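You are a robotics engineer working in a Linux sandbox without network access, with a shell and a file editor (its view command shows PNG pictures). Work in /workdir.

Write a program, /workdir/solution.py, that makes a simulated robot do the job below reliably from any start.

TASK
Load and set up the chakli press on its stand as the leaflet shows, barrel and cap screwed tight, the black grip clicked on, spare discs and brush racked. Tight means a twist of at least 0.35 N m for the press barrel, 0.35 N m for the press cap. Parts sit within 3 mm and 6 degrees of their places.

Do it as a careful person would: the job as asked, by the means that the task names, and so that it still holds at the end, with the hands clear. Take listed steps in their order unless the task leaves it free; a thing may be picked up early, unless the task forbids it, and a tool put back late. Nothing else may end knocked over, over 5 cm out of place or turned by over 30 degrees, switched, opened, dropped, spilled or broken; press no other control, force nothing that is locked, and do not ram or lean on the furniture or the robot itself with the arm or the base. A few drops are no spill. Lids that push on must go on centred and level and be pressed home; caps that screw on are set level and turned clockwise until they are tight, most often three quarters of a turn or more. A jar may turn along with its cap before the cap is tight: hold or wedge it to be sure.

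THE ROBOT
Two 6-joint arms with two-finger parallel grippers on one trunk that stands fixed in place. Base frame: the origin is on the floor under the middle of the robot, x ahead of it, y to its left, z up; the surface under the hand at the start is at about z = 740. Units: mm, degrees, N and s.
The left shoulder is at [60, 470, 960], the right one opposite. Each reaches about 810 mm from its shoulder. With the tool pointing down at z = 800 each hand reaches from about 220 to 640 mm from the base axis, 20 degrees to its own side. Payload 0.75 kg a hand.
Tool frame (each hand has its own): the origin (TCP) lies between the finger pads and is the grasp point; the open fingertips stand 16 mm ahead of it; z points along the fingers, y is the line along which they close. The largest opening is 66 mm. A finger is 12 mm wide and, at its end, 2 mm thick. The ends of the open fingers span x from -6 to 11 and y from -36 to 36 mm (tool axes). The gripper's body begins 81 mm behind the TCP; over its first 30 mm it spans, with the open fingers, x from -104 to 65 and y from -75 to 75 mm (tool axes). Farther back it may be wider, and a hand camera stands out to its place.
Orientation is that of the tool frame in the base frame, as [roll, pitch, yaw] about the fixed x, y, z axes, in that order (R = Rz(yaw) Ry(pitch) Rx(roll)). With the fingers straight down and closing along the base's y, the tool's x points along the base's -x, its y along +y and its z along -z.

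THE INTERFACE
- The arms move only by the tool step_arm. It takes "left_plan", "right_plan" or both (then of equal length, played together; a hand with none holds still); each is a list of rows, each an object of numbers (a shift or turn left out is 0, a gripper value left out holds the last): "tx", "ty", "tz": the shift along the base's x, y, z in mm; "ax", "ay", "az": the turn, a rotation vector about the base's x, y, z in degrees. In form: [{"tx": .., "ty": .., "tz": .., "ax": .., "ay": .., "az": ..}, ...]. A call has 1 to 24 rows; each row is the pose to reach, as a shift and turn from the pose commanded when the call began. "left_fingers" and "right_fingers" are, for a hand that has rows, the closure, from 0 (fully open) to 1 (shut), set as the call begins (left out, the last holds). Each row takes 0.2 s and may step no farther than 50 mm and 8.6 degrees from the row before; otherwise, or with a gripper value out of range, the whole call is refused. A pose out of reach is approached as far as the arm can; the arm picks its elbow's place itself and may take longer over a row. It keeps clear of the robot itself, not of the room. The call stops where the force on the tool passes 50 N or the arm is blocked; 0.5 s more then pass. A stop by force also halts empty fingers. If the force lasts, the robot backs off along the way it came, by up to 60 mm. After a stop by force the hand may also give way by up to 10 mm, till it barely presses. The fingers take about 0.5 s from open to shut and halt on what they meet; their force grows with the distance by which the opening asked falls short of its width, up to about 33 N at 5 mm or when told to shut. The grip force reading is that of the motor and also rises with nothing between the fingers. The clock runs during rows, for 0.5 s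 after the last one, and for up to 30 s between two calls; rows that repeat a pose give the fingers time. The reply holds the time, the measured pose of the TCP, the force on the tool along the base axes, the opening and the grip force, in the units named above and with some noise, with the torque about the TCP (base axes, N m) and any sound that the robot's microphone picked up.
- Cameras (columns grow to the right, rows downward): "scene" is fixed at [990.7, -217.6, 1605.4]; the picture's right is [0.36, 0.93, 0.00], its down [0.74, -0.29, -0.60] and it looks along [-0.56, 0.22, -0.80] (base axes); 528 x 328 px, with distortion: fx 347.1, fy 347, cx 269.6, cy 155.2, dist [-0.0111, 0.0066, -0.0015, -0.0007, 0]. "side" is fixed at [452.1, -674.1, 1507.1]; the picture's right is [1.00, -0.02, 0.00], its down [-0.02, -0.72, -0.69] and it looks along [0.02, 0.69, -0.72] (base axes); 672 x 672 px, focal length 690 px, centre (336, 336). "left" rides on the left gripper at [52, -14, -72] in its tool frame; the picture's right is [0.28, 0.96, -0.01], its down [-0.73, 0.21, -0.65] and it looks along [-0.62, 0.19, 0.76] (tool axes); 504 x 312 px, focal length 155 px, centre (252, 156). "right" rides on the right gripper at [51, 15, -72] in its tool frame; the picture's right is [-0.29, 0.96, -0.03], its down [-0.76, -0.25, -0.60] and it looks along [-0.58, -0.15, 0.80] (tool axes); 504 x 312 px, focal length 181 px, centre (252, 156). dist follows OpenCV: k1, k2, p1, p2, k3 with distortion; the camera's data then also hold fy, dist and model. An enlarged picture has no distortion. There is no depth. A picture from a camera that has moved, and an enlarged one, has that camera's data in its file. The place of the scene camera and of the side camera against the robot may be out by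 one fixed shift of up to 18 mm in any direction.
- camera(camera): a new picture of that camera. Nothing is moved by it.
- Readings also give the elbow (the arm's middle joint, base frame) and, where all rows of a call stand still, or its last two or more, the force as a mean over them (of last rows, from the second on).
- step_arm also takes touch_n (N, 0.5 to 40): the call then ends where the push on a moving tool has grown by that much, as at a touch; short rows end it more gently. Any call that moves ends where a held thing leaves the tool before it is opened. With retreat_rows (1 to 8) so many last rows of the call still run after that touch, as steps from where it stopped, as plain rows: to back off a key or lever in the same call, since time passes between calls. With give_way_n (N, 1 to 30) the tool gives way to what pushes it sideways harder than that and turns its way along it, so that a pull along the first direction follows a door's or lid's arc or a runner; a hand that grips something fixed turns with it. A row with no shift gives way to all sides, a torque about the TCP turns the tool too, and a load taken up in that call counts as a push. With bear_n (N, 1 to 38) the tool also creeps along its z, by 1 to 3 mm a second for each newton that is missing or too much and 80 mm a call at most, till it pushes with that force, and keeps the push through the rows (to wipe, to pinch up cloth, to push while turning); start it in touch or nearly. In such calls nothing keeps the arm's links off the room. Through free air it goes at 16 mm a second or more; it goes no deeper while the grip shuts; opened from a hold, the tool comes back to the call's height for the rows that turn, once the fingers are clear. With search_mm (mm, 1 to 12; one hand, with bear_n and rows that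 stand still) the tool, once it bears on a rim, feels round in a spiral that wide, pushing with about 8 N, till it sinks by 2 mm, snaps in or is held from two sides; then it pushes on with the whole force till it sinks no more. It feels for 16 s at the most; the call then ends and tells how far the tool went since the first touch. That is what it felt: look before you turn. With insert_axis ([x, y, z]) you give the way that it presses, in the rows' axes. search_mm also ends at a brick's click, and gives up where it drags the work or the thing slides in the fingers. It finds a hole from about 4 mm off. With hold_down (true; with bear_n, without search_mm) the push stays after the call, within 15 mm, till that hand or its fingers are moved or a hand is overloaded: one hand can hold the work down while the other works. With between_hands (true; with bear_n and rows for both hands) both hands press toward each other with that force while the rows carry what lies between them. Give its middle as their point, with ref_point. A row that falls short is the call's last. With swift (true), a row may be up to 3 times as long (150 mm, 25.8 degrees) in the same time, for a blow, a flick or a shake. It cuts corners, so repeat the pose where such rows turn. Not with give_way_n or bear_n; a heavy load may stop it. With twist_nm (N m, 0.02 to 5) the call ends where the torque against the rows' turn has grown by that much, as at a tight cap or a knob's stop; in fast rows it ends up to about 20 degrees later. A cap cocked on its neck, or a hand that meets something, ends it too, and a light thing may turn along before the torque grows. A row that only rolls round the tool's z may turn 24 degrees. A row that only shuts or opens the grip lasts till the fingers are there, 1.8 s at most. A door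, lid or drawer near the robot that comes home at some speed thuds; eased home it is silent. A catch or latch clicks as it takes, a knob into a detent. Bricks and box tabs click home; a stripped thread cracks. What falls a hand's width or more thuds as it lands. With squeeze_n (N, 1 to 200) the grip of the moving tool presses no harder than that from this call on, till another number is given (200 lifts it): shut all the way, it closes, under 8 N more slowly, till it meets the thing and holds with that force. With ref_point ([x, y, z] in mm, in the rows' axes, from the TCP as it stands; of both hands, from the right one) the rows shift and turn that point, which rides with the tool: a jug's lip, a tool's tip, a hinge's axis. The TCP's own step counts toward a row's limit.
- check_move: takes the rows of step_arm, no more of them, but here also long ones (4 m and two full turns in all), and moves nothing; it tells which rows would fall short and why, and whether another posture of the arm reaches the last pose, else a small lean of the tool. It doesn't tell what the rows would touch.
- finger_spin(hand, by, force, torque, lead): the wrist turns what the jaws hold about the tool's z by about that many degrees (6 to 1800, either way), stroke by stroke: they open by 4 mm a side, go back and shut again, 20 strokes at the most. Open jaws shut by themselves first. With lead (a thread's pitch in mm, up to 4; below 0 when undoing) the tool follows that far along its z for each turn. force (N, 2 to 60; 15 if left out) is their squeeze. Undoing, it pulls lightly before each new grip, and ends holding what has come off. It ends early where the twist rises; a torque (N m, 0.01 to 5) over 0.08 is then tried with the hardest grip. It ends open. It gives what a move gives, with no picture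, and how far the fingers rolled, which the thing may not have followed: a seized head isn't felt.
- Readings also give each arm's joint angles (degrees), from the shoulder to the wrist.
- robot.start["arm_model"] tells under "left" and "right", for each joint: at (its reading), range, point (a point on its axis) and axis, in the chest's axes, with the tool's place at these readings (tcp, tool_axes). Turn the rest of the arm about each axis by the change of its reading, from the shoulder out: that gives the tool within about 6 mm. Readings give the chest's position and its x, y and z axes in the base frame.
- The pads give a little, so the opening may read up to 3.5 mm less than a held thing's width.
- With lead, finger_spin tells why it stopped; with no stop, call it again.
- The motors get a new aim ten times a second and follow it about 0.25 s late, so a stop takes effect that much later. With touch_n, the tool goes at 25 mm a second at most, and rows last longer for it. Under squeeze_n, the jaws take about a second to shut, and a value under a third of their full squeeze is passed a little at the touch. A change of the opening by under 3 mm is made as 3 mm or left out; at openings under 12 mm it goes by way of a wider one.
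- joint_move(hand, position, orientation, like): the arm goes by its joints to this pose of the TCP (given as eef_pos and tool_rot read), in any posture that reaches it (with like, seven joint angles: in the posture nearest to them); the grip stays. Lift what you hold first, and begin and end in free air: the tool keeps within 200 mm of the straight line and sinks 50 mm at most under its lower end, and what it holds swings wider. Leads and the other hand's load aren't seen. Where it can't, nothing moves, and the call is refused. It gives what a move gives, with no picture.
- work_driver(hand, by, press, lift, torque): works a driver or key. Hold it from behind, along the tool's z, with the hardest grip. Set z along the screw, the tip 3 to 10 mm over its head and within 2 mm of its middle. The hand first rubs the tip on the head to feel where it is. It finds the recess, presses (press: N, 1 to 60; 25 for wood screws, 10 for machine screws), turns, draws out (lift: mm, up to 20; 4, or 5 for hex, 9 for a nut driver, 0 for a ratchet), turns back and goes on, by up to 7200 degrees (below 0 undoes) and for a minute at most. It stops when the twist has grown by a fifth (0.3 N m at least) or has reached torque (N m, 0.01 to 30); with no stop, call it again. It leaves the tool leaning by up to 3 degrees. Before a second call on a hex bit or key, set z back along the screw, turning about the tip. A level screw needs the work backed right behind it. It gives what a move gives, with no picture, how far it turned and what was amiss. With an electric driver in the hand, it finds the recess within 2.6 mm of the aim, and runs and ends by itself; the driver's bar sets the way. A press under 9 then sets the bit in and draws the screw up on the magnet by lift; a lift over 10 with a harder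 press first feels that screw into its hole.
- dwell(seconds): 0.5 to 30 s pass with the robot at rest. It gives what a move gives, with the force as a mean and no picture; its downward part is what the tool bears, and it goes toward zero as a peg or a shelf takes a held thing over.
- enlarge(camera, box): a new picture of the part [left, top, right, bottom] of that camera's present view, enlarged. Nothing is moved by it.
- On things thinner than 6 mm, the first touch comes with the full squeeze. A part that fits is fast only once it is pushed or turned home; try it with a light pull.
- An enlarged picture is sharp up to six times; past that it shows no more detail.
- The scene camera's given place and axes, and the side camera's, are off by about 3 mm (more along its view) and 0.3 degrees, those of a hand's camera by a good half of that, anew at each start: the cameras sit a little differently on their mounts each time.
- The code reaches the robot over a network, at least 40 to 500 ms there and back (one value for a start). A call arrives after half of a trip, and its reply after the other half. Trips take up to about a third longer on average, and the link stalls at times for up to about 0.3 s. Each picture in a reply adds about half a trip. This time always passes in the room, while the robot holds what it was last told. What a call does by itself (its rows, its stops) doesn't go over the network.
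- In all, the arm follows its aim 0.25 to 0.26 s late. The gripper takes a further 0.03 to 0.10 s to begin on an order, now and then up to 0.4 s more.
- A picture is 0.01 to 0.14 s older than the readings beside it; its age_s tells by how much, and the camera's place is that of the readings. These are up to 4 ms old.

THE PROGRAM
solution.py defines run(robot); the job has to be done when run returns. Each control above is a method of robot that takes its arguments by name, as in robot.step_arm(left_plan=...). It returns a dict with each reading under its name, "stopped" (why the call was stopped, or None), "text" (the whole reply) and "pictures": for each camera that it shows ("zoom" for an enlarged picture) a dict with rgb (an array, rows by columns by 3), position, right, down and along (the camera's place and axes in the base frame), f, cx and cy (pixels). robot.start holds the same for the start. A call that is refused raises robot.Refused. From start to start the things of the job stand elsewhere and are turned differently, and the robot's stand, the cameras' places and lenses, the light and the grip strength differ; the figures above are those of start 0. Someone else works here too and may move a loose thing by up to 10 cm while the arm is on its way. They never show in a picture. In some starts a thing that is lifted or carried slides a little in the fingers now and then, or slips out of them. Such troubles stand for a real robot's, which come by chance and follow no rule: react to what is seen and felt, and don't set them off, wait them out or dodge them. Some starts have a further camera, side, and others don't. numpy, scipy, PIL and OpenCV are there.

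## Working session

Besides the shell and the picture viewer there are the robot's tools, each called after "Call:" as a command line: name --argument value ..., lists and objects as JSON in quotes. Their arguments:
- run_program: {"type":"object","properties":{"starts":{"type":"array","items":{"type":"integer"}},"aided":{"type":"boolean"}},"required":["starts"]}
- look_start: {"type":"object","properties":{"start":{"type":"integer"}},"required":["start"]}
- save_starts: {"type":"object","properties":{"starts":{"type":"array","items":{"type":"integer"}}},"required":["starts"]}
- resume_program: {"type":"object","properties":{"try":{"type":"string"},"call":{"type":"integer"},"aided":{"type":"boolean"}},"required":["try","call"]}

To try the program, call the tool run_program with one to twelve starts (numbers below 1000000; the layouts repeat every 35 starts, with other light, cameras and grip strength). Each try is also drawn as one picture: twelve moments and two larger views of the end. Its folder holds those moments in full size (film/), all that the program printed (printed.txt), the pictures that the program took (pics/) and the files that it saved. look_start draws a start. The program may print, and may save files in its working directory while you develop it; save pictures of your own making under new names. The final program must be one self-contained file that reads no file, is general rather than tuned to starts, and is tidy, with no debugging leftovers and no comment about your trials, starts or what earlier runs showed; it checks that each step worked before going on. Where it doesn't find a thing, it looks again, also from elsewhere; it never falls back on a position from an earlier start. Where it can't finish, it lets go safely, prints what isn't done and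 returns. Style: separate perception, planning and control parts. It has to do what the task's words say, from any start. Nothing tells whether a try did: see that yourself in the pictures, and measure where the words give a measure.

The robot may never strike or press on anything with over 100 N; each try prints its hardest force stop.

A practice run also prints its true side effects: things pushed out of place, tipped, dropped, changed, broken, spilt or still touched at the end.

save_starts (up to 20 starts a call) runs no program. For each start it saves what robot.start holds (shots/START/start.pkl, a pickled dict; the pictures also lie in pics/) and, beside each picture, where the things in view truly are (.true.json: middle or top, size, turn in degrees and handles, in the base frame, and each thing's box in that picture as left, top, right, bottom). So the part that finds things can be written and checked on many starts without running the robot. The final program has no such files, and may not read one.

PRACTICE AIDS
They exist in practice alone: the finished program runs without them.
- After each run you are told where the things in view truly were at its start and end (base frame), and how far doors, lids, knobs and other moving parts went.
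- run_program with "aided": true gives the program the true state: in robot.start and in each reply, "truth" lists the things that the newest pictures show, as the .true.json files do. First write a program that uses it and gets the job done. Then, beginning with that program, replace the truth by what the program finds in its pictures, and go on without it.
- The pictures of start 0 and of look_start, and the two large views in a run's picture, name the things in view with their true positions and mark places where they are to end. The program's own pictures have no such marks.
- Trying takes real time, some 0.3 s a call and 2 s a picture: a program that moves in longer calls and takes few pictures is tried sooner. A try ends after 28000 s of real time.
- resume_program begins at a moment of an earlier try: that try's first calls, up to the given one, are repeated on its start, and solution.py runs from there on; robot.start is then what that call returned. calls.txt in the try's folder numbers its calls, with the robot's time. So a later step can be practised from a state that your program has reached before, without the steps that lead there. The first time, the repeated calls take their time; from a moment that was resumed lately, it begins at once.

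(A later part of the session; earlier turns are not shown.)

```bash
cd /workdir && cat src/j_skills.py src/z_job.py
```

```text
# ============================================================================ control: handling

HOVER = 16.0    # how high over its first rim a part is held to be looked at
PECKS = np.r_[np.zeros((2, 3)), polygon(1, 0, 4)[[0, 2, 1, 3]]]
LEAST_TWIST = 0.42      # the twist that the task asks for, with the wrist's own friction


def holding(arm):
    """Whether the fingers stand as far apart as the part that they took is wide."""
    width = arm.hold.width * arm.load.scale
    return max(0.55, width - (12 if arm.load.kind.soft else 4.5)) < arm.gap < width + 3


class Hands(Scout):
    """The skills: take, carry, put in, let go, screw, click on."""

    def take(self, move):
        """Close the fingers on a part. Tells whether it did, or found the part elsewhere and needs a new plan."""
        part, arm = move.part, move.arm
        if not self.approach(move):
            return False
        tool, width = part.pose @ move.grasp, move.hold.width * part.scale
        self.close_in(arm, tool, move.hold.depth + 9, abs(opening(move.hold, part.scale) - width) / 2)
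        if move.hold.grounded:
            arm.line_to(shift(-Z * 1.5) @ tool, 10, force=-3 * Z)
        slide = inverse(tool) @ arm.pose
        if move.hold.inside:
            arm.widen(width)
        else:
            arm.set_gap(0, rows=4, squeeze_n=4 if part.kind.soft else 200)
        say("  closed", part.name, "gap", arm.gap, "of", width, difference(slide, np.eye(4)))  # DEV
        arm.load, arm.hold = part, move.hold
        arm.grasp = move.grasp @ motion(difference(slide, np.eye(4)) * [1, 0, 1, 0, 1, 0])
        if not holding(arm):
            raise Mishap(f"the fingers did not close on the {part.name}")
        return True

    def approach(self, move):
        """Bring the open hand over a part, with two looks on the way. Tells whether it lies about as planned."""
        part, arm = move.part, move.arm
        if not np.isfinite(move.cost):
            raise Stuck(f"the {part.name} cannot be reached")
        planned, gap = part.pose, opening(move.hold, part.scale)
        self.travel(arm, backed_off(arm, part.pose @ move.grasp, 80))
        if abs(arm.gap - gap) > 3:
            arm.set_gap(gap, squeeze_n=200)
        views = []
        for distance in (35, None):
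            views.append(arm.look(np.vstack(part.solids()), 12))
            if not self.see(part, views, edge_on=move.hold.flat):
                self.refind_stand() if part is self.scene.stand else self.refind(part)
                return False
            if (np.array(part.offset(part.pose, planned)) > 8).any():
                return False
            if distance:
                arm.line_to(backed_off(arm, part.pose @ move.grasp, distance), 80)
        return True

    def see(self, part, views, edge_on):
        """Bring a part's pose up to date from pictures. Seen edge on, it takes its height from what it stands on."""
        scene = self.scene
        if part is scene.stand:
            return self.see_stand(views[-1], 8)
        if edge_on and abs(sunk := scene.sunk(part, part.pose)) < 6:
            part.pose = shift(Z * sunk) @ part.pose
        sigmas = (3, 3, 0 if edge_on else 2.5, 3, 3, 6)
        found = scene.refine(part, views[-1:], 8, sigmas)
        if found.good and len(views) > 1 and part.offset(found.pose, part.pose)[0] < 3:
            part.pose = found.pose
            found = scene.refine(part, views, 0, sigmas)
        found.score += part.kind.ragged
        if found.good:
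            part.pose = part.settled(found.pose)
        return found.good

    def close_in(self, arm, tool, above, play):
        """Bring the open fingers down round a part."""
        for _ in range(3):
            self.settle(arm, shift(Z * above) @ tool, min(2.5, 0.5 * play))
            arm.line_to(tool, 20)
            if length((arm.pose - tool)[:3, 3]) > 1.5:
                arm.line_to(tool, 10)
            if length((arm.pose - tool)[:3, 3]) < 3:
                return
        raise Mishap("the fingers did not get round the part")

    @staticmethod
    def settle(arm, tool, tolerance, tries=4):
        """Come down to a pose in free air, again if the joints stick too far beside it."""
        for attempt in range(tries):
            if attempt:
                arm.line_to(shift(Z * 5) @ tool, 30, rest=0)
            arm.line_to(tool, 15 if attempt else 40)
            say("   settle", difference(arm.pose, tool))  # DEV
            if length((arm.pose - tool)[:2, 3]) < tolerance:
                break

    def check_load(self, arm):
        """See how the part sits in the fingers. Returns by how many mm it has slid."""
        part, tool = arm.load, arm.pose
        if not holding(arm):
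            raise Mishap(f"the {part.name} has slipped out")
        before = part.pose = tool @ inverse(arm.grasp)
        squash = min(1, (arm.gap + 1) / (arm.hold.width * part.scale)) if part.kind.soft else 1
        wobble = 0 if arm.hold.flat or part.kind.soft else 1.5
        found = match_held(part, arm.look(np.vstack(part.solids()), 10), tool, squash, wobble)
        say("  held", part.name, found.score, int(found.shown), arm.gap, carry(found.pose - part.pose, part.middle) @ arm.pose[:3, :3], difference(found.pose, part.pose)[3:] @ arm.pose[:3, :3])  # DEV
        if found.good:
            part.pose, arm.grasp = found.pose, inverse(found.pose) @ tool
        elif found.score < 0.3:
            raise Mishap(f"the {part.name} is not in the fingers as it was taken")
        return np.linalg.norm(carry(part.pose - before, part.shape.corners), axis=1).max()

    def bring(self, arm, goal, height):
        """Carry the held part over a pose. Returns the turn, of those that leave it the same, that it has there."""
        for _ in range(3):
            alike = self.planner.best_alike(arm, goal)
            if alike is None:
                raise Mishap(f"the {arm.load.name} cannot be set down as it is held")
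            self.travel(arm, arm.chain.within_reach(shift(Z * (height + HOVER)) @ goal @ alike @ arm.grasp, 20), 120)
            if self.check_load(arm) < 5:
                break
        return alike

    def pass_rim(self, arm, place, spread, depth):
        """Lower the held part `depth` mm past a rim that it meets within `spread` mm of this place, if it goes in."""
        for aside in carry(turn(Z * heading((place @ arm.grasp)[:, 0])), spread * PECKS):
            tool = place @ arm.grasp
            aim = shift(aside) @ tool
            self.settle(arm, shift(Z * 4) @ aim, 1.2, 2)
            for deep in range(3, depth + 7, 3):
                arm.line_to(shift(-Z * deep) @ aim, 12, learn=False)
                sunk = (tool - arm.pose)[2, 3]
                say("   rim", 0, deep, difference(arm.pose, tool)[:3] @ self.scene.stand.pose[:3, :3], difference(arm.pose, tool)[3:])  # DEV
                if sunk > depth:
                    return True
                if deep - sunk > 3:
                    break
            arm.line_to(shift(Z * 9) @ aim, 30)
            if self.check_load(arm) > 8:
                break
        return False

    @staticmethod
    def set_down(arm, tool, slack):
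        """Lower the held part till it rests, pushing if that is over `slack` mm short. Tells whether it came near."""
        for push in (2, 5, 8):
            arm.line_to(shift(-Z * 1.5) @ tool, 30, force=-push * Z)
            say("   down", push, difference(arm.pose, tool))  # DEV
            if (arm.pose - tool)[2, 3] < slack:
                return True
        return (arm.pose - tool)[2, 3] < slack + 5

    @staticmethod
    def push_home(arm, tool):
        """Push the held part down a bore that grips it, with little more force than that takes."""
        push = 0
        for _ in range(30):
            short = (arm.pose - tool)[2, 3]
            if short < 0.8 or push > 28:
                break
            aim = max(short - 6, 0)
            arm.line_to(shift(Z * aim) @ tool, 20, force=-push * Z)
            say("   push", push, arm.force[2], difference(arm.pose, tool))  # DEV
            push += np.clip(0.6 * ((arm.pose - tool)[2, 3] - aim), -1, 3)

    def push_in(self, arm, tool, depth):
        """Push the held part so deep into a bore that may grip it. Tells whether it entered."""
        self.settle(arm, shift(Z * (depth + 3)) @ tool, 0.8)
        arm.load.mounted = True
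        self.push_home(arm, tool)
        arm.load.mounted = (arm.pose - tool)[2, 3] < depth - 4
        return arm.load.mounted

    def push_on(self, part, seat, holds):
        """Set a part upright and home that is in its bore already, where lifting it would take the press along."""
        move, _ = self.planner.stroke(part, holds)
        if not self.take(move):
            raise Mishap(f"the {part.name} is not where it was")
        arm = move.arm
        tool = min(seat @ part.symmetries @ arm.grasp, key=lambda tool: length(difference(tool, arm.pose)[3:]))
        arm.line_to(shift(Z * max((arm.pose - tool)[2, 3], 0)) @ tool, 15, learn=False)
        self.push_home(arm, tool)
        self.let_go(arm)

    def hang(self, arm, tool, slack):
        """Hold a part still at a pose, or as much higher as the fingers need to open. Tells whether it got there."""
        fingers = carry(tool, hand_points(round(arm.gap), arm.side))
        room = 3.5 if arm.load.kind.soft else 1.2
        tool = shift(Z * max(0, Relief(self.scene, arm.load).overlap(fingers, 0) + room)) @ tool
        self.settle(arm, tool, 0.7, 10)
        if (arm.pose - tool)[2, 3] < -0.5:
            arm.line_to(shift(Z * 0.5) @ tool, 10)
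        return (arm.pose - tool)[2, 3] < slack

    def let_go(self, arm, drop=0.0):
        """Open the fingers, little by little if the part has a drop to fall, and draw back to where the hand sees it."""
        part, tool = arm.load, arm.pose
        part.pose, arm.load = shift(-Z * drop) @ tool @ inverse(arm.grasp), None
        if not drop:
            arm.exert(tool)
        else:
            arm.widen(arm.hold.width * part.scale + 1)
            if part.kind.soft:
                arm.line_to(shift(Z * 10) @ tool, 30)
        arm.set_gap(opening(arm.hold, part.scale), rows=3)
        arm.line_to(arm.chain.within_reach(shift(Z * 25) @ tool, 20), 40)
        self.travel(arm, backed_off(arm, tool, 85), 100)

    def slide_in(self, disc, ring):
        """Level a disc that has caught on the ring by pressing on its overhang, and slide it till it drops in."""
        for _ in range(3):
            if self.approach(move := self.planner.poke(disc, ring)):
                break
        else:
            raise Mishap(f"the {disc.name} is not where it was")
        arm, tool = move.arm, disc.pose @ move.grasp
        tool[2, 3] -= (carry(tool, Z * TIP) - carry(ring.pose, Z * (RING_HEIGHT * ring.scale + 2.4)))[2]
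        self.check_stand(arm)
        way = (ring.centre - disc.centre) * [1, 1, 0]
        arm.set_gap(0, rows=3)
        self.settle(arm, shift(Z * 8) @ tool, 1)
        for share in (0, 0.7, 1.3):
            arm.line_to(shift(share * way) @ tool, 8, force=2 * share * unit(way) - 1.5 * Z)
            say("   slid", way, difference(arm.pose, tool))  # DEV
        arm.line_to(shift(Z * 25) @ arm.pose, 30)
        arm.set_gap(WIDEST)

    def put_aside(self, arm, place):
        alike = self.bring(arm, place, 14 * (arm.load.kind is DISC))
        self.set_down(arm, place @ alike @ arm.grasp, 4)
        self.let_go(arm)

    def lay_down(self, arm):
        """Put what a hand holds on a free place, going by feel."""
        arm.load.pose = arm.pose @ inverse(arm.grasp)
        place = self.planner.resting_place(arm)
        if place is not None:
            tool = place @ self.planner.best_alike(arm, place) @ arm.grasp
            self.travel(arm, arm.chain.within_reach(shift(Z * 25) @ tool, 20), 120)
            self.set_down(arm, tool, 4)
        self.let_go(arm)

    def end_stroke(self, arm):
        part, seated = arm.load, arm.load.pose
        self.let_go(arm)
        part.pose = seated
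        self.check_stand(arm)

    def screw(self, part, tightening):
        """Turn a part down its thread, stroke by stroke, until it has borne the twist long enough."""
        beats = tightening.beats
        for _ in range(20):
            part.pose = part.settled(part.pose)
            move, angle = self.planner.stroke(part, tightening.holds)
            if not self.take(move):
                raise Mishap(f"the {part.name} is not where it was")
            arm = move.arm
            begun = arm.q[5]  # DEV
            if self.spin(arm, angle):
                beats = self.tighten(arm, tightening, beats)
            say("  stroke", part.name, arm.name, angle, begun - arm.q[5], beats)  # DEV
            self.end_stroke(arm)
            if beats <= 0:
                return
        raise Stuck(f"the {part.name} does not get tight")

    @staticmethod
    def spin(arm, angle):
        """Turn the held part clockwise down its thread. Tells whether the twist has risen."""
        start = arm.pose
        axis = (start @ inverse(arm.grasp))[:3, 3]
        arm.exert(start, 3)
        path = [shift(-Z * LEAD * a / 360) @ turn(-Z * a, axis) @ start for a in np.linspace(0, angle, 60)[1:]]
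        reply = arm.follow(arm.chain.solve(np.array(path)), 34, force=-3 * Z, twist_nm=0.2)
        return bool(reply["stopped"]) or arm.torque[2] > 0.2

    @staticmethod
    def tighten(arm, tightening, beats):
        """Keep up the twist on the held part for some beats, or till it turns on or slips far. Returns those left.

        A beat in which the pads slip counts the less, the weaker the twist was.
        """
        start, turned = arm.pose, 0
        axis = (start @ inverse(arm.grasp))[:3, 3]
        asked = wanted = tightening.twist
        for _ in range(3 * tightening.beats + 10):
            arm.exert(shift(Z * (arm.pose - start)[2, 3]) @ turn(-Z * turned, axis) @ start, tightening.push, asked)
            turned = difference(start, arm.pose)[5]
            beats -= np.interp(arm.torque[2], [LEAST_TWIST, 0.82 * wanted], [0, 1])
            asked = min(asked + np.clip(0.5 * (wanted - arm.torque[2]), -0.3, 0.07), 1.3 * wanted)
            say("   twist", turned, arm.torque[2], arm.force[2], (arm.pose - start)[2, 3])  # DEV
            if beats <= 0 or turned > 32:
                break
        return beats

    def click_on(self, grip, rod):
        """Press the grip home while the other hand pinches the rod, which spares the dough."""
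        cost, holder, pinch, presser, press = self.planner.brace(rod, carry(grip.pose, Z * GRIP_HEIGHT * grip.scale))
        say("brace", cost, holder.name, holder.chain.solve(pinch).round(), pinch[:3, 2], presser.chain.solve(press).round())  # DEV
        if not np.isfinite(cost):
            raise Stuck("the press cannot be reached with both hands")
        holder.set_gap(WIDEST, squeeze_n=200)
        presser.set_gap(0, squeeze_n=200)
        self.travel(holder, pinch @ shift(-Z * 60))
< truncated lines 308-333 >
...   pinched", arm.gap, difference(arm.pose, tool)[:3] @ tool[:3, :3])  # DEV
            if abs(arm.gap + 1 - width) < 3:
                return
            arm.set_gap(WIDEST, rows=3)
        raise Mishap("the fingers did not close on the plunger's rod")

    def press(self, arm, tool):
        """Push down with the shut fingers, harder and harder until there is a snap."""
        self.settle(arm, shift(Z * 5) @ tool, 1.5)
        arm.line_to(tool, 15, force=-2 * Z)
        for push in range(4, 47, 3):
            if arm.snapped or arm.force[2] > 37 or (tool - arm.pose)[2, 3] > 11:
                break
            arm.exert(shift(Z * (arm.pose - tool)[2, 3]) @ tool, push)
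            say("   press", push, arm.force[2], difference(arm.pose, tool)[:3])  # DEV
        arm.exert(arm.pose)
        arm.line_to(arm.chain.within_reach(shift(Z * 25) @ tool, 20), 40)

    def drag_stand(self, move):
        stand = self.scene.stand
        goal = shift(move) @ stand.pose
        for _ in range(3):
            relief = Relief(self.scene, stand)
            plan = self.planner.best_move(stand, *(self.planner.hold_costs(stand, pose, relief)
                                                   for pose in (stand.pose, goal)))
            say("drag", move, plan.cost)  # DEV
            if np.isfinite(plan.cost) and self.take(plan):
                break
        else:
            raise Mishap("the stand could not be taken")
        arm, start = plan.arm, plan.arm.pose
        way = (goal - stand.pose)[:3, 3]
        pull = 11 * unit(way)
        for share in [*np.linspace(0, 1, int(length(way) / 30) + 2)[1:], 1, 1]:
            aim = shift(share * way) @ start
            arm.line_to(aim, 40, force=pull - (3 + 0.4 * length(pull)) * Z)
            lag = (aim - arm.pose)[:3, 3]
            pull += 0.18 * lag * [1, 1, 0]
            say("  dragged", lag, pull, arm.gap, arm.force)  # DEV
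            if lag[2] < -3.5 or length(pull) > 25 or (share == 1 and length(lag) < 5):
                break
        self.release_stand(arm)
        say("  stand now", difference(stand.pose, goal))  # DEV

    def release_stand(self, arm):
        stand, before = self.scene.stand, self.scene.stand.pose
        self.let_go(arm)
        after, stand.pose = stand.pose, before
        self.scene.move_stand(shift([*after[:2, 3], before[2, 3]]) @ turn(Z * heading(after[:, 0])))
        self.refind_stand()


# ============================================================================ the job

@dataclass
class Step:
    """One picture of the leaflet. A place is given as a part that is already there and a point in its frame."""
    part: Part
    rims: list          # the places where the part meets a rim on its way down
    seat: tuple
    drop: float = 0.0   # how far above its seat it is let go, where the fingers cannot follow it down
    slack: float = 2.0  # how far short of its seat it may rest before it is screwed or pressed home
    snug: bool = False  # whether the bore past its rim may grip it
    attitude: np.ndarray = field(default_factory=lambda: np.eye(4))
    done: bool = False


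def leaflet_steps(scene):
    stand, middle = scene.stand, POCKET * [1, 1, 0]
    ring, star, barrel, dough, plunger, wing, cap, grip, brush = scene.parts[len(SLOTS):]
    scene.parts[:len(SLOTS)] = sorted(scene.parts[:len(SLOTS)], key=lambda disc: disc.centre[0])
    on_edge = turn(Y * 90) @ shift(-scene.parts[0].middle)
    return [*(Step(disc, [(stand, slot + Z * 22.5)], (stand, slot + Z * 9), attitude=on_edge)
              for disc, slot in zip(scene.parts, SLOTS)),
            Step(ring, [(stand, middle)], (stand, POCKET)),
            Step(star, [], (ring, Z * 5.6), drop=14.5),
            Step(barrel, [(ring, Z * RING_HEIGHT)], (ring, Z * 8), slack=6.5),
            Step(dough, [(barrel, Z * 85)], (barrel, Z * 0), drop=49.5, slack=5),
            Step(plunger, [(barrel, Z * 88)], (barrel, Z * 58.2), slack=1, snug=True),
            Step(wing, [(barrel, Z * 87.3)], (barrel, Z * 70.2), attitude=turn(Z * 1.5)),
            Step(cap, [(plunger, Z * 71), (plunger, Z * 57), (barrel, Z * 88)], (barrel, Z * 76.5), slack=7),
            Step(grip, [(plunger, Z * 88)], (plunger, Z * 74), slack=3.5),
            Step(brush, [(stand, SOCKET + Z * 18)], (stand, SOCKET), slack=4)]


class Job(Hands):
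    """Works through the leaflet, checks each step and tries it again after a mishap."""

    steps = ()

    def work(self):
        self.persist(self.get_bearings)
        self.steps = leaflet_steps(self.scene)
        self.persist(self.arrange_stand)
        self.order_discs()
        sequels = {BARREL: self.screw_barrel, DOUGH: self.retighten_barrel, WING: self.check_plunger,
                   CAP: self.screw_cap, GRIP: self.click_grip}
        for step in self.steps:
            if step.part.kind is DISC and SKIP_DISCS:  # DEV
                continue  # DEV
            for arm in self.arms:
                arm.snapped = False
            self.persist(self.mount, step)
            if step.part.kind in sequels:
                self.persist(sequels[step.part.kind], step)
            step.done = True

    def persist(self, action, *arguments):
        for _ in range(6):
            try:
                self.recover()
                return action(*arguments)
            except Mishap as mishap:
                say("MISHAP", mishap)  # DEV
                reason = str(mishap)
        raise Stuck(reason)

    def step_of(self, kind):
        return next(step for step in self.steps if step.part.kind is kind)

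    def recover(self):
        """After something went wrong: empty the hands, and find what has fallen or got lost."""
        for arm in self.arms:
            part = arm.load
            if part and not self.unload(arm):
                self.find_fallen(part)
        if any(step.part.pose is None for step in self.steps):
            self.find_missing()

    def unload(self, arm):
        """Let go of a part where that is safe. Tells whether it was still in the fingers."""
        if arm.load is self.scene.stand:
            self.release_stand(arm)
        elif arm.load.mounted:
            self.end_stroke(arm)
        elif holding(arm):
            self.lay_down(arm)
        else:
            self.let_go(arm)
            return False
        return True

    def find_fallen(self, part):
        """Find a part that has left the fingers: in its seat, if it hung over that, or round about."""
        last_seen = part.centre
        step = next(step for step in self.steps if step.part is part)
        seat = self.place_of(step, step.seat)
        if length((carry(seat, part.middle) - last_seen)[:2]) < 15:
            part.pose = seat
            if self.inspect(part):
                part.mounted = self.is_in(step)
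                return
        self.refind(part, last_seen)
        part.mounted = self.is_in(step)

    def place_of(self, step, place, above=0.0):
        base, point = place
        scene = self.scene
        spot = carry(base.pose, point * scene.scale) + Z * above * scene.scale
        return shift(spot) @ turn(Z * heading(scene.stand.pose[:, 0])) @ step.attitude

    def sits(self, step, slack=0.0):
        """Whether a part was last seen at its place, or no more than `slack` above it."""
        part, seat = step.part, self.place_of(step, step.seat)
        off = carry(part.pose - seat, part.middle)
        say("SITS", part.name, carry(inverse(self.scene.stand.pose), part.pose[:3, 3]) / part.scale, off, part.offset(part.pose, seat)[1])  # DEV
        return (length(off[:2]) < (5 if part.kind.soft else 3) and -3 < off[2] < max(2.5, slack + 1)
                and part.offset(part.pose, seat)[1] < 6)

    def is_in(self, step):
        """Whether a part was last seen where it needs no lifting: at its place, or with its foot in a snug bore."""
        if not step.snug:
            return self.sits(step, step.slack)
        off = (step.part.pose - self.place_of(step, step.rims[0]))[:3, 3]
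        return length(off[:2]) < 6 and off[2] < -3

    def arrange_stand(self):
        """Slide the stand to where both hands reach it well, after clearing its way."""
        for _ in range(6):
            way, blockers = self.planner.stand_shift()
            say("stand shift", way, [b.name for b in blockers], self.planner.stand_cost(self.scene.stand.pose), self.planner.stand_cost(shift(way) @ self.scene.stand.pose))  # DEV
            moves = [self.planner.clearing(part, self.planner.room_for_press(way)) for part in blockers]
            move = min([Move(np.inf), *moves], key=COST)
            if np.isfinite(move.cost):
                if self.take(move):
                    self.put_aside(move.arm, move.stopover)
            elif way.any() and not blockers:
                self.drag_stand(way)
            else:
                return

    def order_discs(self):
        """Fill the slots toward the hand that takes the discs, so that the last one can serve to pass them on."""
        discs = self.steps[:len(SLOTS)]
        shoulder = self.handier(discs[0].part.centre).chain.shoulder
        first, last = (length(self.place_of(step, step.seat)[:3, 3] - shoulder) for step in (discs[0], discs[-1]))
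        if first < last:
            self.steps[:len(SLOTS)] = discs[::-1]

    def fetch(self, step):
        part = step.part
        for _ in range(8):
            move = self.planner.move(part, self.place_of(step, step.seat, step.drop))
            np.isfinite(move.cost) and say("STEP", move.part.name, move.cost, move.arm.name, move.hold.spot, move.hold.toward, move.stopover is not None and move.stopover[:3, 3], move.arm.chain.solve(move.part.pose @ move.grasp).round())  # DEV
            if self.take(move):
                if move.stopover is None:
                    return move.arm
                self.put_aside(move.arm, move.stopover)
        raise Mishap(f"the {part.name} could not be taken")

    def see_base(self, arm, step):
        """With the part in hand, see exactly where the things are that it has to meet. Tells whether they stayed."""
        scene, hover = self.scene, arm.pose
        bases = [base for base in dict([*step.rims, step.seat]) if base.kind in (RING, BARREL)]
        lookout = self.planner.lookout(arm, [scene.stand, *bases])
        aside = length((lookout - hover)[:3, 3]) > 1
        say("  lookout", (lookout - hover)[:3, 3] @ hover[:3, :3])  # DEV
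        if aside:
            self.travel(arm, lookout, 120)
        if not self.check_stand(arm):
            return False
        for base in bases:
            found = scene.refine(base, [arm.look(np.vstack(base.solids()), 6)], sigmas=(1.5, 1.5, 0, 0, 0, 2))
            if found.good and found.shown > 90:
                base.pose = found.pose
        if aside:
            self.travel(arm, hover, 120)
        return True

    def put_in(self, arm, step, spread):
        seat = self.place_of(step, step.seat, step.drop)
        height = (self.place_of(step, step.rims[0]) - seat)[2, 3] if step.rims else 0
        alike = self.bring(arm, seat, height)
        if not self.see_base(arm, step):
            return False
        seat = self.place_of(step, step.seat, step.drop) @ alike
        if step.snug:
            return self.push_in(arm, seat @ arm.grasp, height)
        for base, point in step.rims:
            depth = 8 if base.kind is PLUNGER else 3    # the plunger gives way on the dough
            if not self.pass_rim(arm, self.place_of(step, (base, point)) @ alike, spread, depth):
                return False
        return (self.hang if step.drop else self.set_down)(arm, seat @ arm.grasp, step.slack)

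    def mount(self, step):
        part, seat = step.part, self.place_of(step, step.seat)
        if part.kind is STAR and not part.mounted and length((part.centre - seat[:3, 3])[:2]) < 14:
            self.slide_in(part, step.seat[0])
            part.pose = seat
        elif not part.mounted:
            arm = self.fetch(step)
            if not any(self.put_in(arm, step, spread) for spread in (0.8, 1.3, 0.8, 1.8)):
                raise Mishap(f"the {part.name} did not go in")
            part.mounted = True
            self.let_go(arm, step.drop * part.scale)
        elif step.snug and not self.sits(step):
            self.push_on(part, seat, BY_PIN)
        if not self.inspect(part):
            self.refind(part)
        part.mounted = self.is_in(step)
        if not self.sits(step, step.slack):
            raise Mishap(f"the {part.name} does not sit in its place")
        if part.kind in (RING, BARREL):
            part.pose = part.settled(part.pose)

    def check_plunger(self, _):
        """The plunger has to be upright for the cap, and the wing grip may have brushed it."""
        self.mount(self.step_of(PLUNGER))

    def screw_barrel(self, step):
        self.screw(step.part, BARREL_HOME)
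        if not (self.inspect(step.part) and self.sits(step)):
            raise Mishap("the barrel is tight short of its seat")
        step.part.pose = step.part.settled(step.part.pose)

    def retighten_barrel(self, _):
        """The dough's weight settles the star disc, which eases the barrel on it."""
        self.screw(self.scene.part(BARREL), BARREL_AGAIN)

    def screw_cap(self, step):
        wing, plunger = self.scene.part(WING), self.scene.part(PLUNGER)
        self.screw(step.part, CAP_HOME)
        if not (self.inspect(step.part, wing) and self.sits(step)):
            raise Mishap("the cap is tight short of its seat")
        wing.pose = wing.settled(wing.pose, 10)
        if not self.sits(self.step_of(WING)):
            raise Stuck("the wing grip has turned along with the cap")
        plunger.pose = shift([*step.part.pose[:2, 3], plunger.pose[2, 3]])
        self.inspect(plunger)

    def click_grip(self, step):
        grip, cap = step.part, self.scene.part(CAP)
        if not any(arm.snapped for arm in self.arms):
            self.click_on(grip, carry(cap.pose, Z * CAP_HEIGHT * cap.scale) + Z * 3)
        if not (self.inspect(grip) and self.sits(step) and any(arm.snapped for arm in self.arms)):
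            raise Mishap("the black grip did not click on")

    def finish(self):
        """Leave nothing in the fingers, and the hands clear of the work."""
        for _ in range(4):
            try:
                for arm in self.arms:
                    if arm.load:
                        self.unload(arm)
                return self.park()
            except (Mishap, Stuck) as trouble:
                reason = str(trouble)
        for arm in self.arms:
            arm.set_gap(WIDEST)
        raise Stuck(reason)


def run(robot):
    job = Job(robot)
    for action in (job.work, job.finish):
        try:
            action()
        except (Mishap, Stuck) as trouble:
            undone = [step.part.name for step in job.steps if not step.done] if job.steps else ["the whole job"]
            print(f"Stopped, because {trouble}. Not done: {', '.join(undone or ['parking the hands'])}.")
```

```bash
cd /workdir && cat src/g_planning.py; cat exp/p2.py; cat exp/layouts | head -50 | tr '\n' ' '
```

```text
# ============================================================================ planning

TRUNK = rectangle(0, 195, -700, 700, 880)   # the top of the robot's trunk, with the room that the arms leave round it
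ROLLS = (-133, 163)                         # the wrist's roll as a stroke of screwing ends and begins
COST = operator.attrgetter("cost")


def box_points(x0, x1, y0, y1, z0, z1, step=16):
    axes = [np.linspace(a, b, int((b - a) / step) + 2) for a, b in ((x0, x1), (y0, y1), (z0, z1))]
    points = np.stack(np.meshgrid(*axes), axis=-1).reshape(-1, 3)
    return points[((points == [x0, y0, z0]) | (points == [x1, y1, z1])).any(axis=1)]


@functools.lru_cache(maxsize=80)
def hand_points(gap, side):
    """Points all over a hand with its fingers and camera, in the tool's frame."""
    fingers = [(x, sign * (gap / 2 + y), TIP - back) for sign in (1, -1)
               for back in (0, 5, 10, 16, 23, 31, 40, 50, 60, 70, 85)
               for x in np.linspace(max(-0.6 - 0.36 * back, -26), 30 if back > 50 else 9 + 0.21 * back, 2 + back // 20)
               for y in (0.09 * back, min(1 + 0.44 * back, 29))]
    return np.vstack([fingers, box_points(-39, 39, -79, 79, -108, -77), box_points(-108, -46, -26, 26, -150, -85),
                      box_points(34, 69, -11 * side - 20, -11 * side + 20, -95, -56),
                      box_points(-50, 50, -50, 50, -245, -108, 25)])


class Relief:
    """The height of all that stands on the table, on a grid, spread sideways by each of some margins."""

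    CELL, CORNER, SIZE = 2.0, np.array([60.0, -800.0]), (440, 800)
    MARGINS = (2, 6, 16)

    def __init__(self, scene, *without, more=()):
        self.heights = np.full(self.SIZE, scene.table, np.float32)
        solids = [TRUNK, *scene.boards, *scene.holders, *more]
        solids += [solid for part in scene.known(*without) for solid in part.solids()]
        for corners in sorted(solids, key=lambda corners: corners[:, 2].max()):
            outline = cv2.convexHull(np.stack(self.cells(corners)[::-1], axis=1))
            cv2.fillConvexPoly(self.heights, outline, float(corners[:, 2].max()))
        self.spread = [cv2.dilate(self.heights, self.disk(margin)) for margin in self.MARGINS]
        if scene.boards:
            self.spread[1:] = np.maximum(self.spread[1:], self.leaflet(scene))

    def cells(self, points):
        cells = ((points[..., :2] - self.CORNER) / self.CELL + 0.5).astype(np.int32)
        return cells[..., 0].clip(0, self.SIZE[0] - 1), cells[..., 1].clip(0, self.SIZE[1] - 1)

    def disk(self, radius):
        return cv2.getStructuringElement(cv2.MORPH_ELLIPSE, (2 * round(radius / self.CELL) + 1,) * 2)

    def leaflet(self, scene):
        """A slope that covers the leaflet, which leans back behind the boards."""
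        x, y = np.indices(self.SIZE, np.float32) * self.CELL + self.CORNER[:, None, None]
        foot = np.mean([board[:, 0].max() for board in scene.boards]) + 20
        between = np.abs(y - np.vstack(scene.boards)[:, 1].mean()) < 280
        return scene.table + np.clip(x - foot, 0, 260) * between

    def overlap(self, points, margin):
        """How far each set of points has to rise to be clear of the relief with that margin (an index)."""
        return (self.spread[margin][self.cells(points)] - points[..., 2]).max(axis=-1)

    def crowding(self, points):
        """A cost for each set of points that comes near the relief; endless where it cuts in."""
        tight, near, wide = (self.overlap(points, margin) for margin in range(3))
        return np.where(tight > 0.5, np.inf, np.clip(near + 2, 0, 5) * 0.5 + np.clip(wide + 4, 0, 15) * 0.06)

    def level_spots(self, spots, footprint):
        """Those spots round which the surface is bare and level, over a footprint and a little farther."""
        cells = self.cells(spots[:, None] + footprint)
        high, low = (spread(self.heights, self.disk(10))[cells] for spread in (cv2.dilate, cv2.erode))
        return spots[(high.max(axis=1) - low.min(axis=1) < 0.5) & (np.abs(high[:, 0] - spots[:, 2]) < 2.9)]


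def opening(hold, scale):
    return min(WIDEST, hold.width * scale + (-16 if hold.inside else 12 if hold.flat else 20))


@dataclass
class Move:
    """One pick and place. `grasp` is the tool's pose in the part's frame; a `stopover` is a place on the way."""
    cost: float
    part: Part = None
    arm: object = None
    hold: Hold = None
    grasp: np.ndarray = None
    stopover: np.ndarray = None


class Planner:
    """Chooses arms, holds, stopovers and ways through the air."""

    def __init__(self, scene, arms):
        self.scene, self.arms = scene, arms

    @staticmethod
    def tool_costs(arm, tools, gap, relief):
        """What it costs an arm to bring its tool down to each of these poses."""
        chain = arm.chain
        above = chain.within_reach(shift(Z * 30) @ tools, 5)
        costs = (chain.strain(chain.solve(tools)) + chain.strain(chain.solve(above))) / 2
        costs += (np.degrees(np.arccos(np.clip(-tools[..., 2, 2], -1, 1))) / 45) ** 2
        costs += np.where(np.abs(tools[..., 2, 1]) > 0.52, np.inf, 0)
        able = np.isfinite(costs)
        if relief is not None and able.any():
            costs[able] += relief.crowding(carry_all(tools[able], hand_points(round(gap), arm.side)))
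        return costs

    def hold_costs(self, part, pose, relief):
        """The costs of having a part at a pose, by arm, hold and symmetry of the part."""
        def costs(arm, hold):
            lever = length((pose[:3, :3] @ (hold.spot * part.scale - part.middle))[:2])
            tools = pose @ part.symmetries @ hold.tool(part.scale)
            return self.tool_costs(arm, tools, opening(hold, part.scale), relief) + hold.cost / 2 + (lever / 25) ** 4

        return np.array([[costs(arm, hold) for hold in part.kind.holds] for arm in self.arms])

    @staticmethod
    def blindness(part, pose):
        """A cost, by hold and symmetry, for a hand that leans so far onto its camera that it judges the seat badly."""
        rises = np.array([(pose @ part.symmetries @ hold.tool(part.scale))[:, 2, 0] for hold in part.kind.holds])
        return (np.minimum(rises, 0) / 0.7) ** 8

    def best_move(self, part, picks, places, stopover=None):
        costs = picks + places.min(axis=-1, keepdims=True)
        arm, hold, symmetry = np.unravel_index(costs.argmin(), costs.shape)
        hold = part.kind.holds[hold]
        return Move(costs.min(), part, self.arms[arm], hold, part.symmetries[symmetry] @ hold.tool(part.scale), stopover)

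    def move(self, part, goal):
        """The next move that brings a part to a pose: straight there, to a stopover, or that of a part in its way."""
        relief = Relief(self.scene, part)
        picks, places = (self.hold_costs(part, pose, relief) for pose in (part.pose, goal))
        if not np.isfinite(picks.min()):
            picks = self.hold_costs(part, shift(Z * 3) @ part.pose, relief)     # it may have been seen too low
        if not np.isfinite(picks.min()):
            return self.unblocking(part)
        places += self.blindness(part, goal)

        def by_way_of(stopover, obstacles):
            move = self.best_move(part, picks, self.hold_costs(part, shift(Z * 3) @ stopover, obstacles), stopover)
            if np.isfinite(move.cost):
                may_roll = part.kind is not DISC and stopover[2, 2] < 0.7
                move.cost += self.best_move(part, self.hold_costs(part, stopover, obstacles), places).cost + 3 + 2 * may_roll
            return move

        best = self.best_move(part, picks, places)
        if best.cost > 6:
            for hope in sorted((by_way_of(stopover, None) for stopover in self.stopovers(part, relief)), key=COST):
                if hope.cost < best.cost - 1:
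                    best = min(best, by_way_of(hope.stopover, relief), key=COST)
        return best

    def unblocking(self, part):
        """The move that takes away a loose part which keeps the hands from another."""
        loose = [other for other in self.scene.neighbours(part, self.scene.stand) if not other.mounted]
        loose.sort(key=lambda other: length(other.centre - part.centre))
        for count, other in enumerate(loose, 1):
            if np.isfinite(self.hold_costs(part, part.pose, Relief(self.scene, part, *loose[:count])).min()):
                return self.clearing(other, [polygon(130, self.scene.table + 2, centre=part.centre), *other.solids()])
        return Move(np.inf, part)

    def clearing(self, part, taken):
        """The move that takes a part to a free place, where some more solids count as taken."""
        picks = self.hold_costs(part, part.pose, Relief(self.scene, part))
        later = Relief(self.scene, part, more=taken)
        return min([Move(np.inf, part)] + [self.best_move(part, picks, self.hold_costs(part, stopover, later), stopover)
                                           for stopover in self.stopovers(part, later)], key=COST)

    def poke(self, disc, ring):
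        """The move that sets the shut fingertips on a disc where it hangs over the ring's top."""
        relief, off = Relief(self.scene, disc, ring), (disc.centre - ring.centre) * [1, 1, 0]
        face = disc.pose[:3, 2] * np.sign(disc.pose[2, 2])
        outward = unit(off - (off @ face) * face)
        spot = disc.centre + 1.2 * face + outward * min(18.5 * disc.scale, 25 * disc.scale - length(off))
        moves = [Move(0, disc, arm, hold, inverse(disc.pose) @ hold.tool(1)) for arm in self.arms
                 for hold in holds(spot, 45, 0, SLIGHT[:3], [unit(off), -unit(off)])]
        for move in moves:
            move.cost, = self.tool_costs(move.arm, (disc.pose @ move.grasp)[None], 0, relief)
        return min(moves, key=COST)

    def stroke(self, part, holds):
        """The move that takes a part on its thread so as to turn it far, and by how many degrees it can."""
        options = [(Move(np.inf, part), 0)]
        for arm in self.arms:
            for hold in holds:
                grasps = part.symmetries[::-1] @ hold.tool(part.scale)
                postures = arm.chain.solve(part.pose @ grasps)
                able = np.isfinite(arm.chain.strain(postures)) & (ROLLS[0] < postures[:, 5]) & (postures[:, 5] < ROLLS[1])
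                angles = [10 * (np.roll(able, -i).argmin() - 1) for i in range(len(able))]
                cost = length(part.centre - arm.chain.shoulder) + 5 * angle_between(hold.toward, -Z) - max(angles)
                if max(angles) > 30:
                    options.append((Move(cost, part, arm, hold, grasps[np.argmax(angles)]), max(angles)))
        return min(options, key=lambda option: option[0].cost)

    def best_alike(self, arm, goal, relief=None):
        """Of the turns that leave a held part the same, the one that suits the hand best at a goal."""
        tools = goal @ arm.load.symmetries @ arm.grasp
        gap, relief = opening(arm.hold, arm.load.scale), relief or Relief(self.scene, arm.load)
        costs = np.min([self.tool_costs(arm, shift(Z * up) @ tools, gap, relief) + up for up in (0, 4)], axis=0)
        costs += np.abs(arm.chain.solve(tools) - arm.q).max(axis=-1) / 300
        return arm.load.symmetries[costs.argmin()] if np.isfinite(costs.min()) else None

    def free_places(self, part, rests, relief):
        """For each pose of rest, places on the table and the boards that have room for a part, the handiest first."""
        scene = self.scene
        spots = scene.ground(grid(250, 580, -420, 420, 12)).reshape(-1, 3)
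        spots = spots[spots[:, 2] < scene.table + BOARD_HEIGHT + 1]
        spots = spots[np.argsort(np.abs(spots[:, 1]) + 0.5 * spots[:, 0])]
        for rest in rests:
            outline = carry(rest, part.shape.corners) * [1, 1, 0]
            outline = outline[ConvexHull(outline[:, :2]).vertices]
            footprint = np.vstack([outline, outline / 2, (outline + np.roll(outline, 1, axis=0)) / 2])
            inland = carry(inverse(scene.edge), spots[:, None] + outline)[..., 0].min(axis=1) > 35
            chosen = []
            for spot in relief.level_spots(spots[inland], footprint):
                if len(chosen) < 12 and all(length(spot - other) > 55 for other in chosen):
                    chosen.append(spot)
                    yield shift(spot) @ rest

    def stopovers(self, part, relief):
        """Free places where a part can be stood, or laid again if it lies: for a spare disc, the empty slots."""
        scene = self.scene
        if part.kind is DISC:
            seats = [scene.stand.pose @ disc_seat(slot, scene.scale) for slot in SLOTS]
            return [seat for seat in seats
                    if all(length(other.centre - carry(seat, part.middle)) > 10 for other in scene.known())]
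        upright = (part.pose @ part.symmetries)[:, 2, 2].max() > 0.7
        tilts = {tilt for tilt, _ in part.kind.rests if not (tilt and upright)}
        return list(self.free_places(part, [rest for tilt in tilts for rest in part.ways_to_lie(tilt, step=45)], relief))

    def resting_place(self, arm):
        """A free place for a held part, in the pose of rest that the hand can give it with the least tilting."""
        part = arm.load
        relief = Relief(self.scene, part)
        now = angle_between(part.pose[:3, 2], Z)
        for tilt in [*sorted({tilt for tilt, _ in part.kind.rests}, key=lambda tilt: abs(tilt - now)), now]:
            places = self.free_places(part, [turn(Z * yaw) @ part.resting(tilt) for yaw in range(0, 360, 30)], relief)
            for place in sorted(places, key=lambda place: length(place[:3, 3] - arm.pose[:3, 3])):
                if self.best_alike(arm, place, relief) is not None:
                    return place
        return None

    def brace(self, rod, crown):
        """For the click: an arm and its pose to pinch the rod from the side, the other and its pose on the crown."""
        relief = Relief(self.scene, *(self.scene.part(kind) for kind in (PLUNGER, CAP, GRIP)))
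        pitches, ways = np.meshgrid([10, 15, 20, 26], np.arange(0, 360, 6))
        pinches = np.array([shift(rod + Z * (3 - 0.2 * (pitch - 10))) @ turn(Z * way) @ turn(X * 180)
                            @ turn(Y * (90 - pitch)) @ shift([0.55, 0, 7 - TIP])
                            for pitch, way in zip(pitches.flat, ways.flat)])
        presses = np.array([shift(crown) @ turn(Z * way) @ turn(X * lean) @ DOWN @ shift([-4.25, 0, -TIP])
                            for way in ways[:, 0] for lean in range(-30, 31, 6)])
        options = []
        for holder, presser in (self.arms, self.arms[::-1]):
            holding = sum(self.tool_costs(holder, pinches @ shift(-Z * back), WIDEST, relief) for back in (0, 60))
            pinch = pinches[(holding := holding + pitches.ravel() / 4).argmin()]
            pressing = self.tool_costs(presser, presses, 0, relief) + 8 * np.abs(presses[:, 2, 1])
            pressing += (2 * presses[:, :2, 0] + 6 * presses[:, :2, 2]) @ pinch[:2, 2]
            options.append((holding.min() + pressing.min(), holder, pinch, presser, presses[pressing.argmin()]))
        return min(options, key=lambda option: option[0])

    def shown(self, arm, tool, part, shape):
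        """How many samples of a part's edges a hand's camera sees from a pose of the tool."""
        lens = arm.seat(copy.copy(arm.lens), tool)
        back = inverse(lens.pose)
        others = [(other.shape, back @ other.pose, 0.3) for other in self.scene.neighbours(part, arm.load)]
        return len(Contour(lens, shape, back @ part.pose, others))

    def vantages(self, arm, part, afresh):
        """The cost of seeing a part closely from two sides, and the poses for it: `afresh`, far from the present one."""
        ways = np.arange(0, 360, 20)
        distances, leans = np.array([(175, 14), (215, 14), (270, 14), (190, 26), (190, 2), (230, -6)]).T
        poses = np.array([[shift(part.centre) @ turn(Z * way) @ turn(-Y * lean) @ DOWN
                           @ shift(-arm.mount[:3, 3] - SIGHT * far) for far, lean in zip(distances, leans)] for way in ways])
        relief, sparse = Relief(self.scene), part.shape.thinned(100)
        costs = sum(self.tool_costs(arm, shift(-Z * lower) @ poses, arm.gap, relief) for lower in (0, 20))
        costs += distances / 25 + np.abs(leans - 14) / 5
        costs += np.abs(arm.chain.solve(poses) - arm.q).max(axis=-1) / (-40 if afresh else 150)
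        able = np.isfinite(costs)
        costs[able] += [max(0, 22 - self.shown(arm, tool, part, sparse)) for tool in poses[able]]
        poses, costs = poses[np.arange(len(ways)), costs.argmin(axis=1)], costs.min(axis=1).clip(0, 100)
        pairs = np.add.outer(costs * 1.01, costs) + np.maximum(120 - np.abs(wrap(np.subtract.outer(ways, ways))), 0) / 8
        return pairs.min(), [poses[i] for i in np.unravel_index(pairs.argmin(), pairs.shape) if costs[i] < 100]

    def lookout(self, arm, parts):
        """A pose near its own from which a hand sees enough of some parts, past what it holds."""
        def cost(tool):
            lack = sum(max(0.0, 1 - self.shown(arm, tool, part, part.shape) / (100 if part.kind is STAND else 50))
                       for part in parts)
            away = length((tool - here)[:3, 3])
            return lack + away / 400 + (arm.chain.strain(arm.chain.solve(tool)) / 40 if away else 0)

        here = arm.pose
        others = np.array([shift(aside) @ here for aside in np.r_[polygon(40, 15, 8), polygon(75, 25, 8)]])
        others[:, 2, 3] += np.maximum(self.lifts(arm, others), 0)
        return min([here, *others], key=cost)

    def stand_cost(self, pose):
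        """How badly the stand stands for the work: one hand must come straight over the press, the other near it."""
        def distances(point):
            return [length((carry(pose, point * self.scene.scale) - arm.chain.shoulder)[:2]) for arm in self.arms]
        near, far = sorted(distances(POCKET))
        cost = (max(near - 525, 0) / 12) ** 2 + (max(far - 570, 0) / 35) ** 2
        for part, slot in zip(self.scene.parts, SLOTS):
            cost += (max(distances(slot)[int(part.centre[1] * self.arms[0].side < 0)] - 570, 0) / 80) ** 2
            cost += (max(TRUNK[:, 0].max() + 95 - carry(pose, slot * self.scene.scale)[0], 0) / 6) ** 2
        return cost

    def stand_shift(self):
        """The best shift of the stand along the table, and the loose parts that have to make way for it."""
        scene = self.scene
        loose = [part for part in scene.known(scene.stand) if not part.mounted]
        x, y = STAND_HALF * scene.scale
        rim = carry(scene.stand.pose, box_points(-x, x, -y, y, 0, 0, 10))
        relief = Relief(scene, *scene.known())
        room = cv2.distanceTransform((relief.heights < scene.table + 1).astype(np.uint8), cv2.DIST_L2, 5) * relief.CELL
        options = [(self.stand_cost(scene.stand.pose) - 2, np.zeros(3), [])]
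        for move in grid(-260, 20, -140, 140, 10).reshape(-1, 3):
            way = rim + np.linspace(0, 1, 12)[:, None, None] * move
            gaps = room[relief.cells(way)].min(axis=1)
            if gaps.min() < min(gaps[0] - 1, 10) or carry(inverse(scene.edge), way[-1])[:, 0].min() < 12:
                continue
            swept = Hull(way[0] + Z * 200, way[-1] + Z * 200, way[0] - Z * 50, way[-1] - Z * 50)
            blockers = [part for part in loose if swept.distance(np.vstack(part.solids())).min() < 5]
            cost = self.stand_cost(shift(move) @ scene.stand.pose) + length(move) / 70 + 4 * len(blockers)
            options.append((cost + 12 / (gaps[-1] + 1), move, blockers))
        _, move, blockers = min(options, key=lambda option: option[0])
        later = Relief(scene, *scene.known(), more=self.room_for_press(move))
        return move, blockers + [part for part in loose
                                 if self.hold_costs(part, part.pose, later).min() > 9 > self.hold_costs(part, part.pose, relief).min()]

    def room_for_press(self, move):
        """What the stand sweeps in a shift, and what stands on it there in the end."""
        stand, (x, y, _) = self.scene.stand, POCKET
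        solids = [rectangle(-72, 72, 22, 70, 32), polygon(31, 160, 12, centre=POCKET),
                  rectangle(x - 62, x + 62, y - 9, y + 9, 78)]
        top = stand.solids()[0]
        return [np.r_[top, top + move], *(carry(stand.pose, solid * stand.scale) + move for solid in solids)]

    def lifts(self, arm, tools):
        """How far a hand and its load have to rise from each of these poses to pass well clear of everything."""
        points = hand_points(round(arm.gap), arm.side)
        if arm.load:
            points = np.r_[points, carry(inverse(arm.grasp), arm.load.shape.thinned(150).creases[:, :3])]
        return Relief(self.scene, arm.load).overlap(carry_all(tools, points), 2) + (24 if arm.load else 14)

    def route(self, arm, goal):
        """Postures that lead an arm up as far as needed, and those that lead it across by the joints and down to a pose."""
        chain = arm.chain
        ends = np.array([arm.q, chain.solve(goal)])
        postures = np.linspace(*ends, int(np.abs(np.diff(ends, axis=0) / [1.5, 2, 2, 4, 3, 6]).max()) + 2)
        poses = chain.pose(postures)
        lifts = self.lifts(arm, poses)
        if not arm.load:
            from_ends = np.linalg.norm(poses[:, None, :2, 3] - poses[[0, -1], :2, 3], axis=-1).min(axis=1)
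            lifts = np.maximum(lifts, self.scene.table + np.minimum(60 + 2 * from_ends, 135) - poses[:, 2, 3])
        apart = np.abs(np.subtract.outer(*[np.arange(len(lifts))] * 2))
        poses[:, 2, 3] += np.maximum((lifts - 6 * np.maximum(apart - 2, 0)).max(axis=1), 0)
        lifted = chain.solve(chain.within_reach(poses, 22))
        lifted = np.clip(postures + wrap(lifted - postures), chain.low + 3, chain.high - 3)
        return straight(chain, arm.pose, poses[0]), np.vstack([lifted, straight(chain, poses[-1], goal)])


def disc_seat(slot, scale):
    return shift((slot + Z * 9) * scale) @ turn(Y * 90) @ shift(-Z * 1.2 * scale)


DOWN = turn(Y * 180)
SIGHT = turn(-Y * 13)[:3, 2]    # in the tool's frame, the middle of the hand camera's free view


def viewpoint(arm, point, distance, yaw=0.0, lean=0.0):
    """A pose of the tool from which its camera sees a point; it leans outward as far as the arm's reach asks."""
    outward = turn(Z * heading(point - arm.chain.shoulder))
    poses = np.array([shift(point) @ outward @ turn(-Y * (lean + more)) @ turn(Z * yaw) @ DOWN
                      @ shift(-arm.mount[:3, 3] - SIGHT * distance) for more in range(-15, 70, 3)])
    costs = arm.chain.strain(arm.chain.solve(poses)) + np.abs(np.arange(-15, 70, 3)) / 6
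    return poses[costs.argmin()] if np.isfinite(costs.min()) else None


def parking(arm):
    outward = turn(Z * 20 * arm.side)
    return shift(arm.chain.shoulder + carry(outward, [300, 0, 40])) @ outward @ DOWN


def backed_off(arm, tool, distance):
    """A pose of the tool drawn back from another, between straight up and straight back."""
    return arm.chain.within_reach(shift(unit(0.5 * Z - tool[:3, 2]) * distance) @ tool, 24)
"""offline whole-plan costs from logged scenes"""
import sys; sys.path.insert(0,'/workdir')
from dev import *
import dev
exec(open('src/z_job.py').read())
def load(rn):
    f=f'runs/{rn}/scene.pkl'
    if not os.path.exists(f):
        N={}
        for n,k,r in readlog(rn):
            if n=='start': N['start']=r
            if n=='note' and k in('cal','scene'): N[k]=r
            if 'scene' in N: break
        pickle.dump(N,open(f,'wb'))
    N=pickle.load(open(f,'rb')); rb=Stub(); rb.start=N['start']; A=[Arm(rb,h) for h in('left','right')]
    stand,scale,c=N['cal']; sc=Scene(stand,scale); sc.boards,sc.edge,poses=N['scene']
    for p,q in zip(sc.parts,poses): p.pose=q
    if SEED:
        rng=np.random.default_rng([SEED,int(rn.split('start')[1])])
        mid=np.vstack(sc.boards).mean(0); F=sc.edge@shift(carry(inverse(sc.edge),mid)*[0,1,0])
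        G=shift([rng.uniform(205,320),rng.uniform(-100,100),F[2,3]])@turn(Z*rng.uniform(-7,7)); M=G@inverse(F)
        for p in [sc.stand,*sc.parts]: p.pose=M@p.pose
        sc.boards=[carry(M,b) for b in sc.boards]; sc.edge=M@sc.edge
        if rng.random()<.3: sc.stand.pose=sc.stand.pose@turn(Z*180)
        b=sc.part(BARREL); b.pose=turn(Z*rng.choice([-60,0,60]),b.centre)@b.pose
    sc.note_holders()
    for a in A: a.offsets,a.mount=c[a.name]; a.measured=a.chain.solve(parking(a))-a.offsets
    return sc,A
class Sim(Job):
    def __init__(s,rn): s.scene,s.arms=load(rn); s.planner=Planner(s.scene,s.arms); s.active=None; s.out=[]; s.rng=np.random.default_rng(SEED)
    def get_bearings(s): pass
    def drag_stand(s,move):
        sc=s.scene; a=s.planner.stand_cost(sc.stand.pose); g=shift(move)@sc.stand.pose if move.shape==(3,) else move
        d=difference(g,sc.stand.pose)
        sc.move_stand(nudged(g,s.rng.normal(0,1,6)*[3,3,0,0,0,1.5]*(SEED>0))); s.out.append(f'drag({d[0]:.0f},{d[1]:.0f},{d[5]:.0f}){a:.0f}>{s.planner.stand_cost(sc.stand.pose):.0f}')
    def take(s,move):
        part=move.part; a=move.arm; a.load,a.hold,a.grasp=part,move.hold,move.grasp; s.out.append(f'{"d" if part.kind is DISC else part.name[:3]}{a.name[0].upper()}{move.cost:.0f}'); return True
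    def put_aside(s,arm,place): arm.load.pose=place; arm.load=None; s.out[-1]+='~'
    def mount(s,step):
        s.step=step; a=s.fetch(step); a.load=None; p=step.part; p.pose=s.place_of(step,step.seat); p.mounted=True
        v=min(s.planner.vantages(a,p,False)[0] for a in s.arms)
        if v>32: s.out.append(f'(v{v:.0f})')
    def screw(s,part,t):
        m,a=s.planner.stroke(part,t.holds); s.out.append(f'scr{a if np.isfinite(m.cost) else m.cost}')
    def screw_barrel(s,step): pass
    def check_plunger(s,step): pass
    def retighten_barrel(s,step): pass
    def screw_cap(s,step): s.screw(step.part,CAP_HOME)
    def click_grip(s,step):
        grip,cap=step.part,s.scene.part(CAP)
        s.out.append('brace%.0f'%s.planner.brace(carry(cap.pose,Z*CAP_HEIGHT*cap.scale)+Z*3,carry(grip.pose,Z*GRIP_HEIGHT*grip.scale))[0])
SKIP_DISCS=False; SEED=int(os.environ.get('SEED',0))
def say(*a): pass
if __name__=='__main__':
  for rn in sys.argv[1:]:
    if ':' in rn: SEED=int(rn.split(':')[0]); rn=[l for l in open('exp/layouts').read().split() if l.endswith('start'+rn.split(':')[1])][0]
    rn=os.path.basename(rn); j=Sim(rn); t=time.time()
    try: j.work()
    except Stuck as e:
        st=j.step; p=st.part; g=j.place_of(st,st.seat,st.drop); R=Relief(j.scene,p)
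        f=lambda pose,r:np.minimum(j.planner.hold_costs(p,pose,r).min(axis=(1,2)),99).astype(int)
        j.out.append(f'STUCK {p.name} {p.centre[:2].astype(int)} pick{f(p.pose,None)}{f(p.pose,R)} to {g[:2,3].astype(int)} y{heading(j.scene.stand.pose[:,0]):.0f} {f(g,None)}{f(g,R)} stops{len(j.planner.stopovers(p,R))}'.replace('[ ','[').replace('  ',' '))
    import re
    if os.environ.get('BAD') and not re.search(r'STUCK|inf',' '.join(j.out)): continue
    print(SEED,rn[9:],*[o for o in j.out if os.environ.get('ALL') or not re.fullmatch(r'[a-z]+[LR][0-5]|scr2[789]0|brace[0-9]',o)],f'{time.time()-t:.0f}s',flush=True)
runs/026_start12 runs/026_start33 runs/027_start1 runs/027_start10 runs/027_start13 runs/027_start15 runs/027_start17 runs/027_start2 runs/027_start22 runs/027_start25 runs/027_start32 runs/027_start8 runs/027_start9 runs/028_start0 runs/028_start11 runs/028_start14 runs/028_start18 runs/028_start19 runs/028_start20 runs/028_start21 runs/028_start3 runs/028_start4 runs/028_start5 runs/028_start6 runs/028_start7 
```

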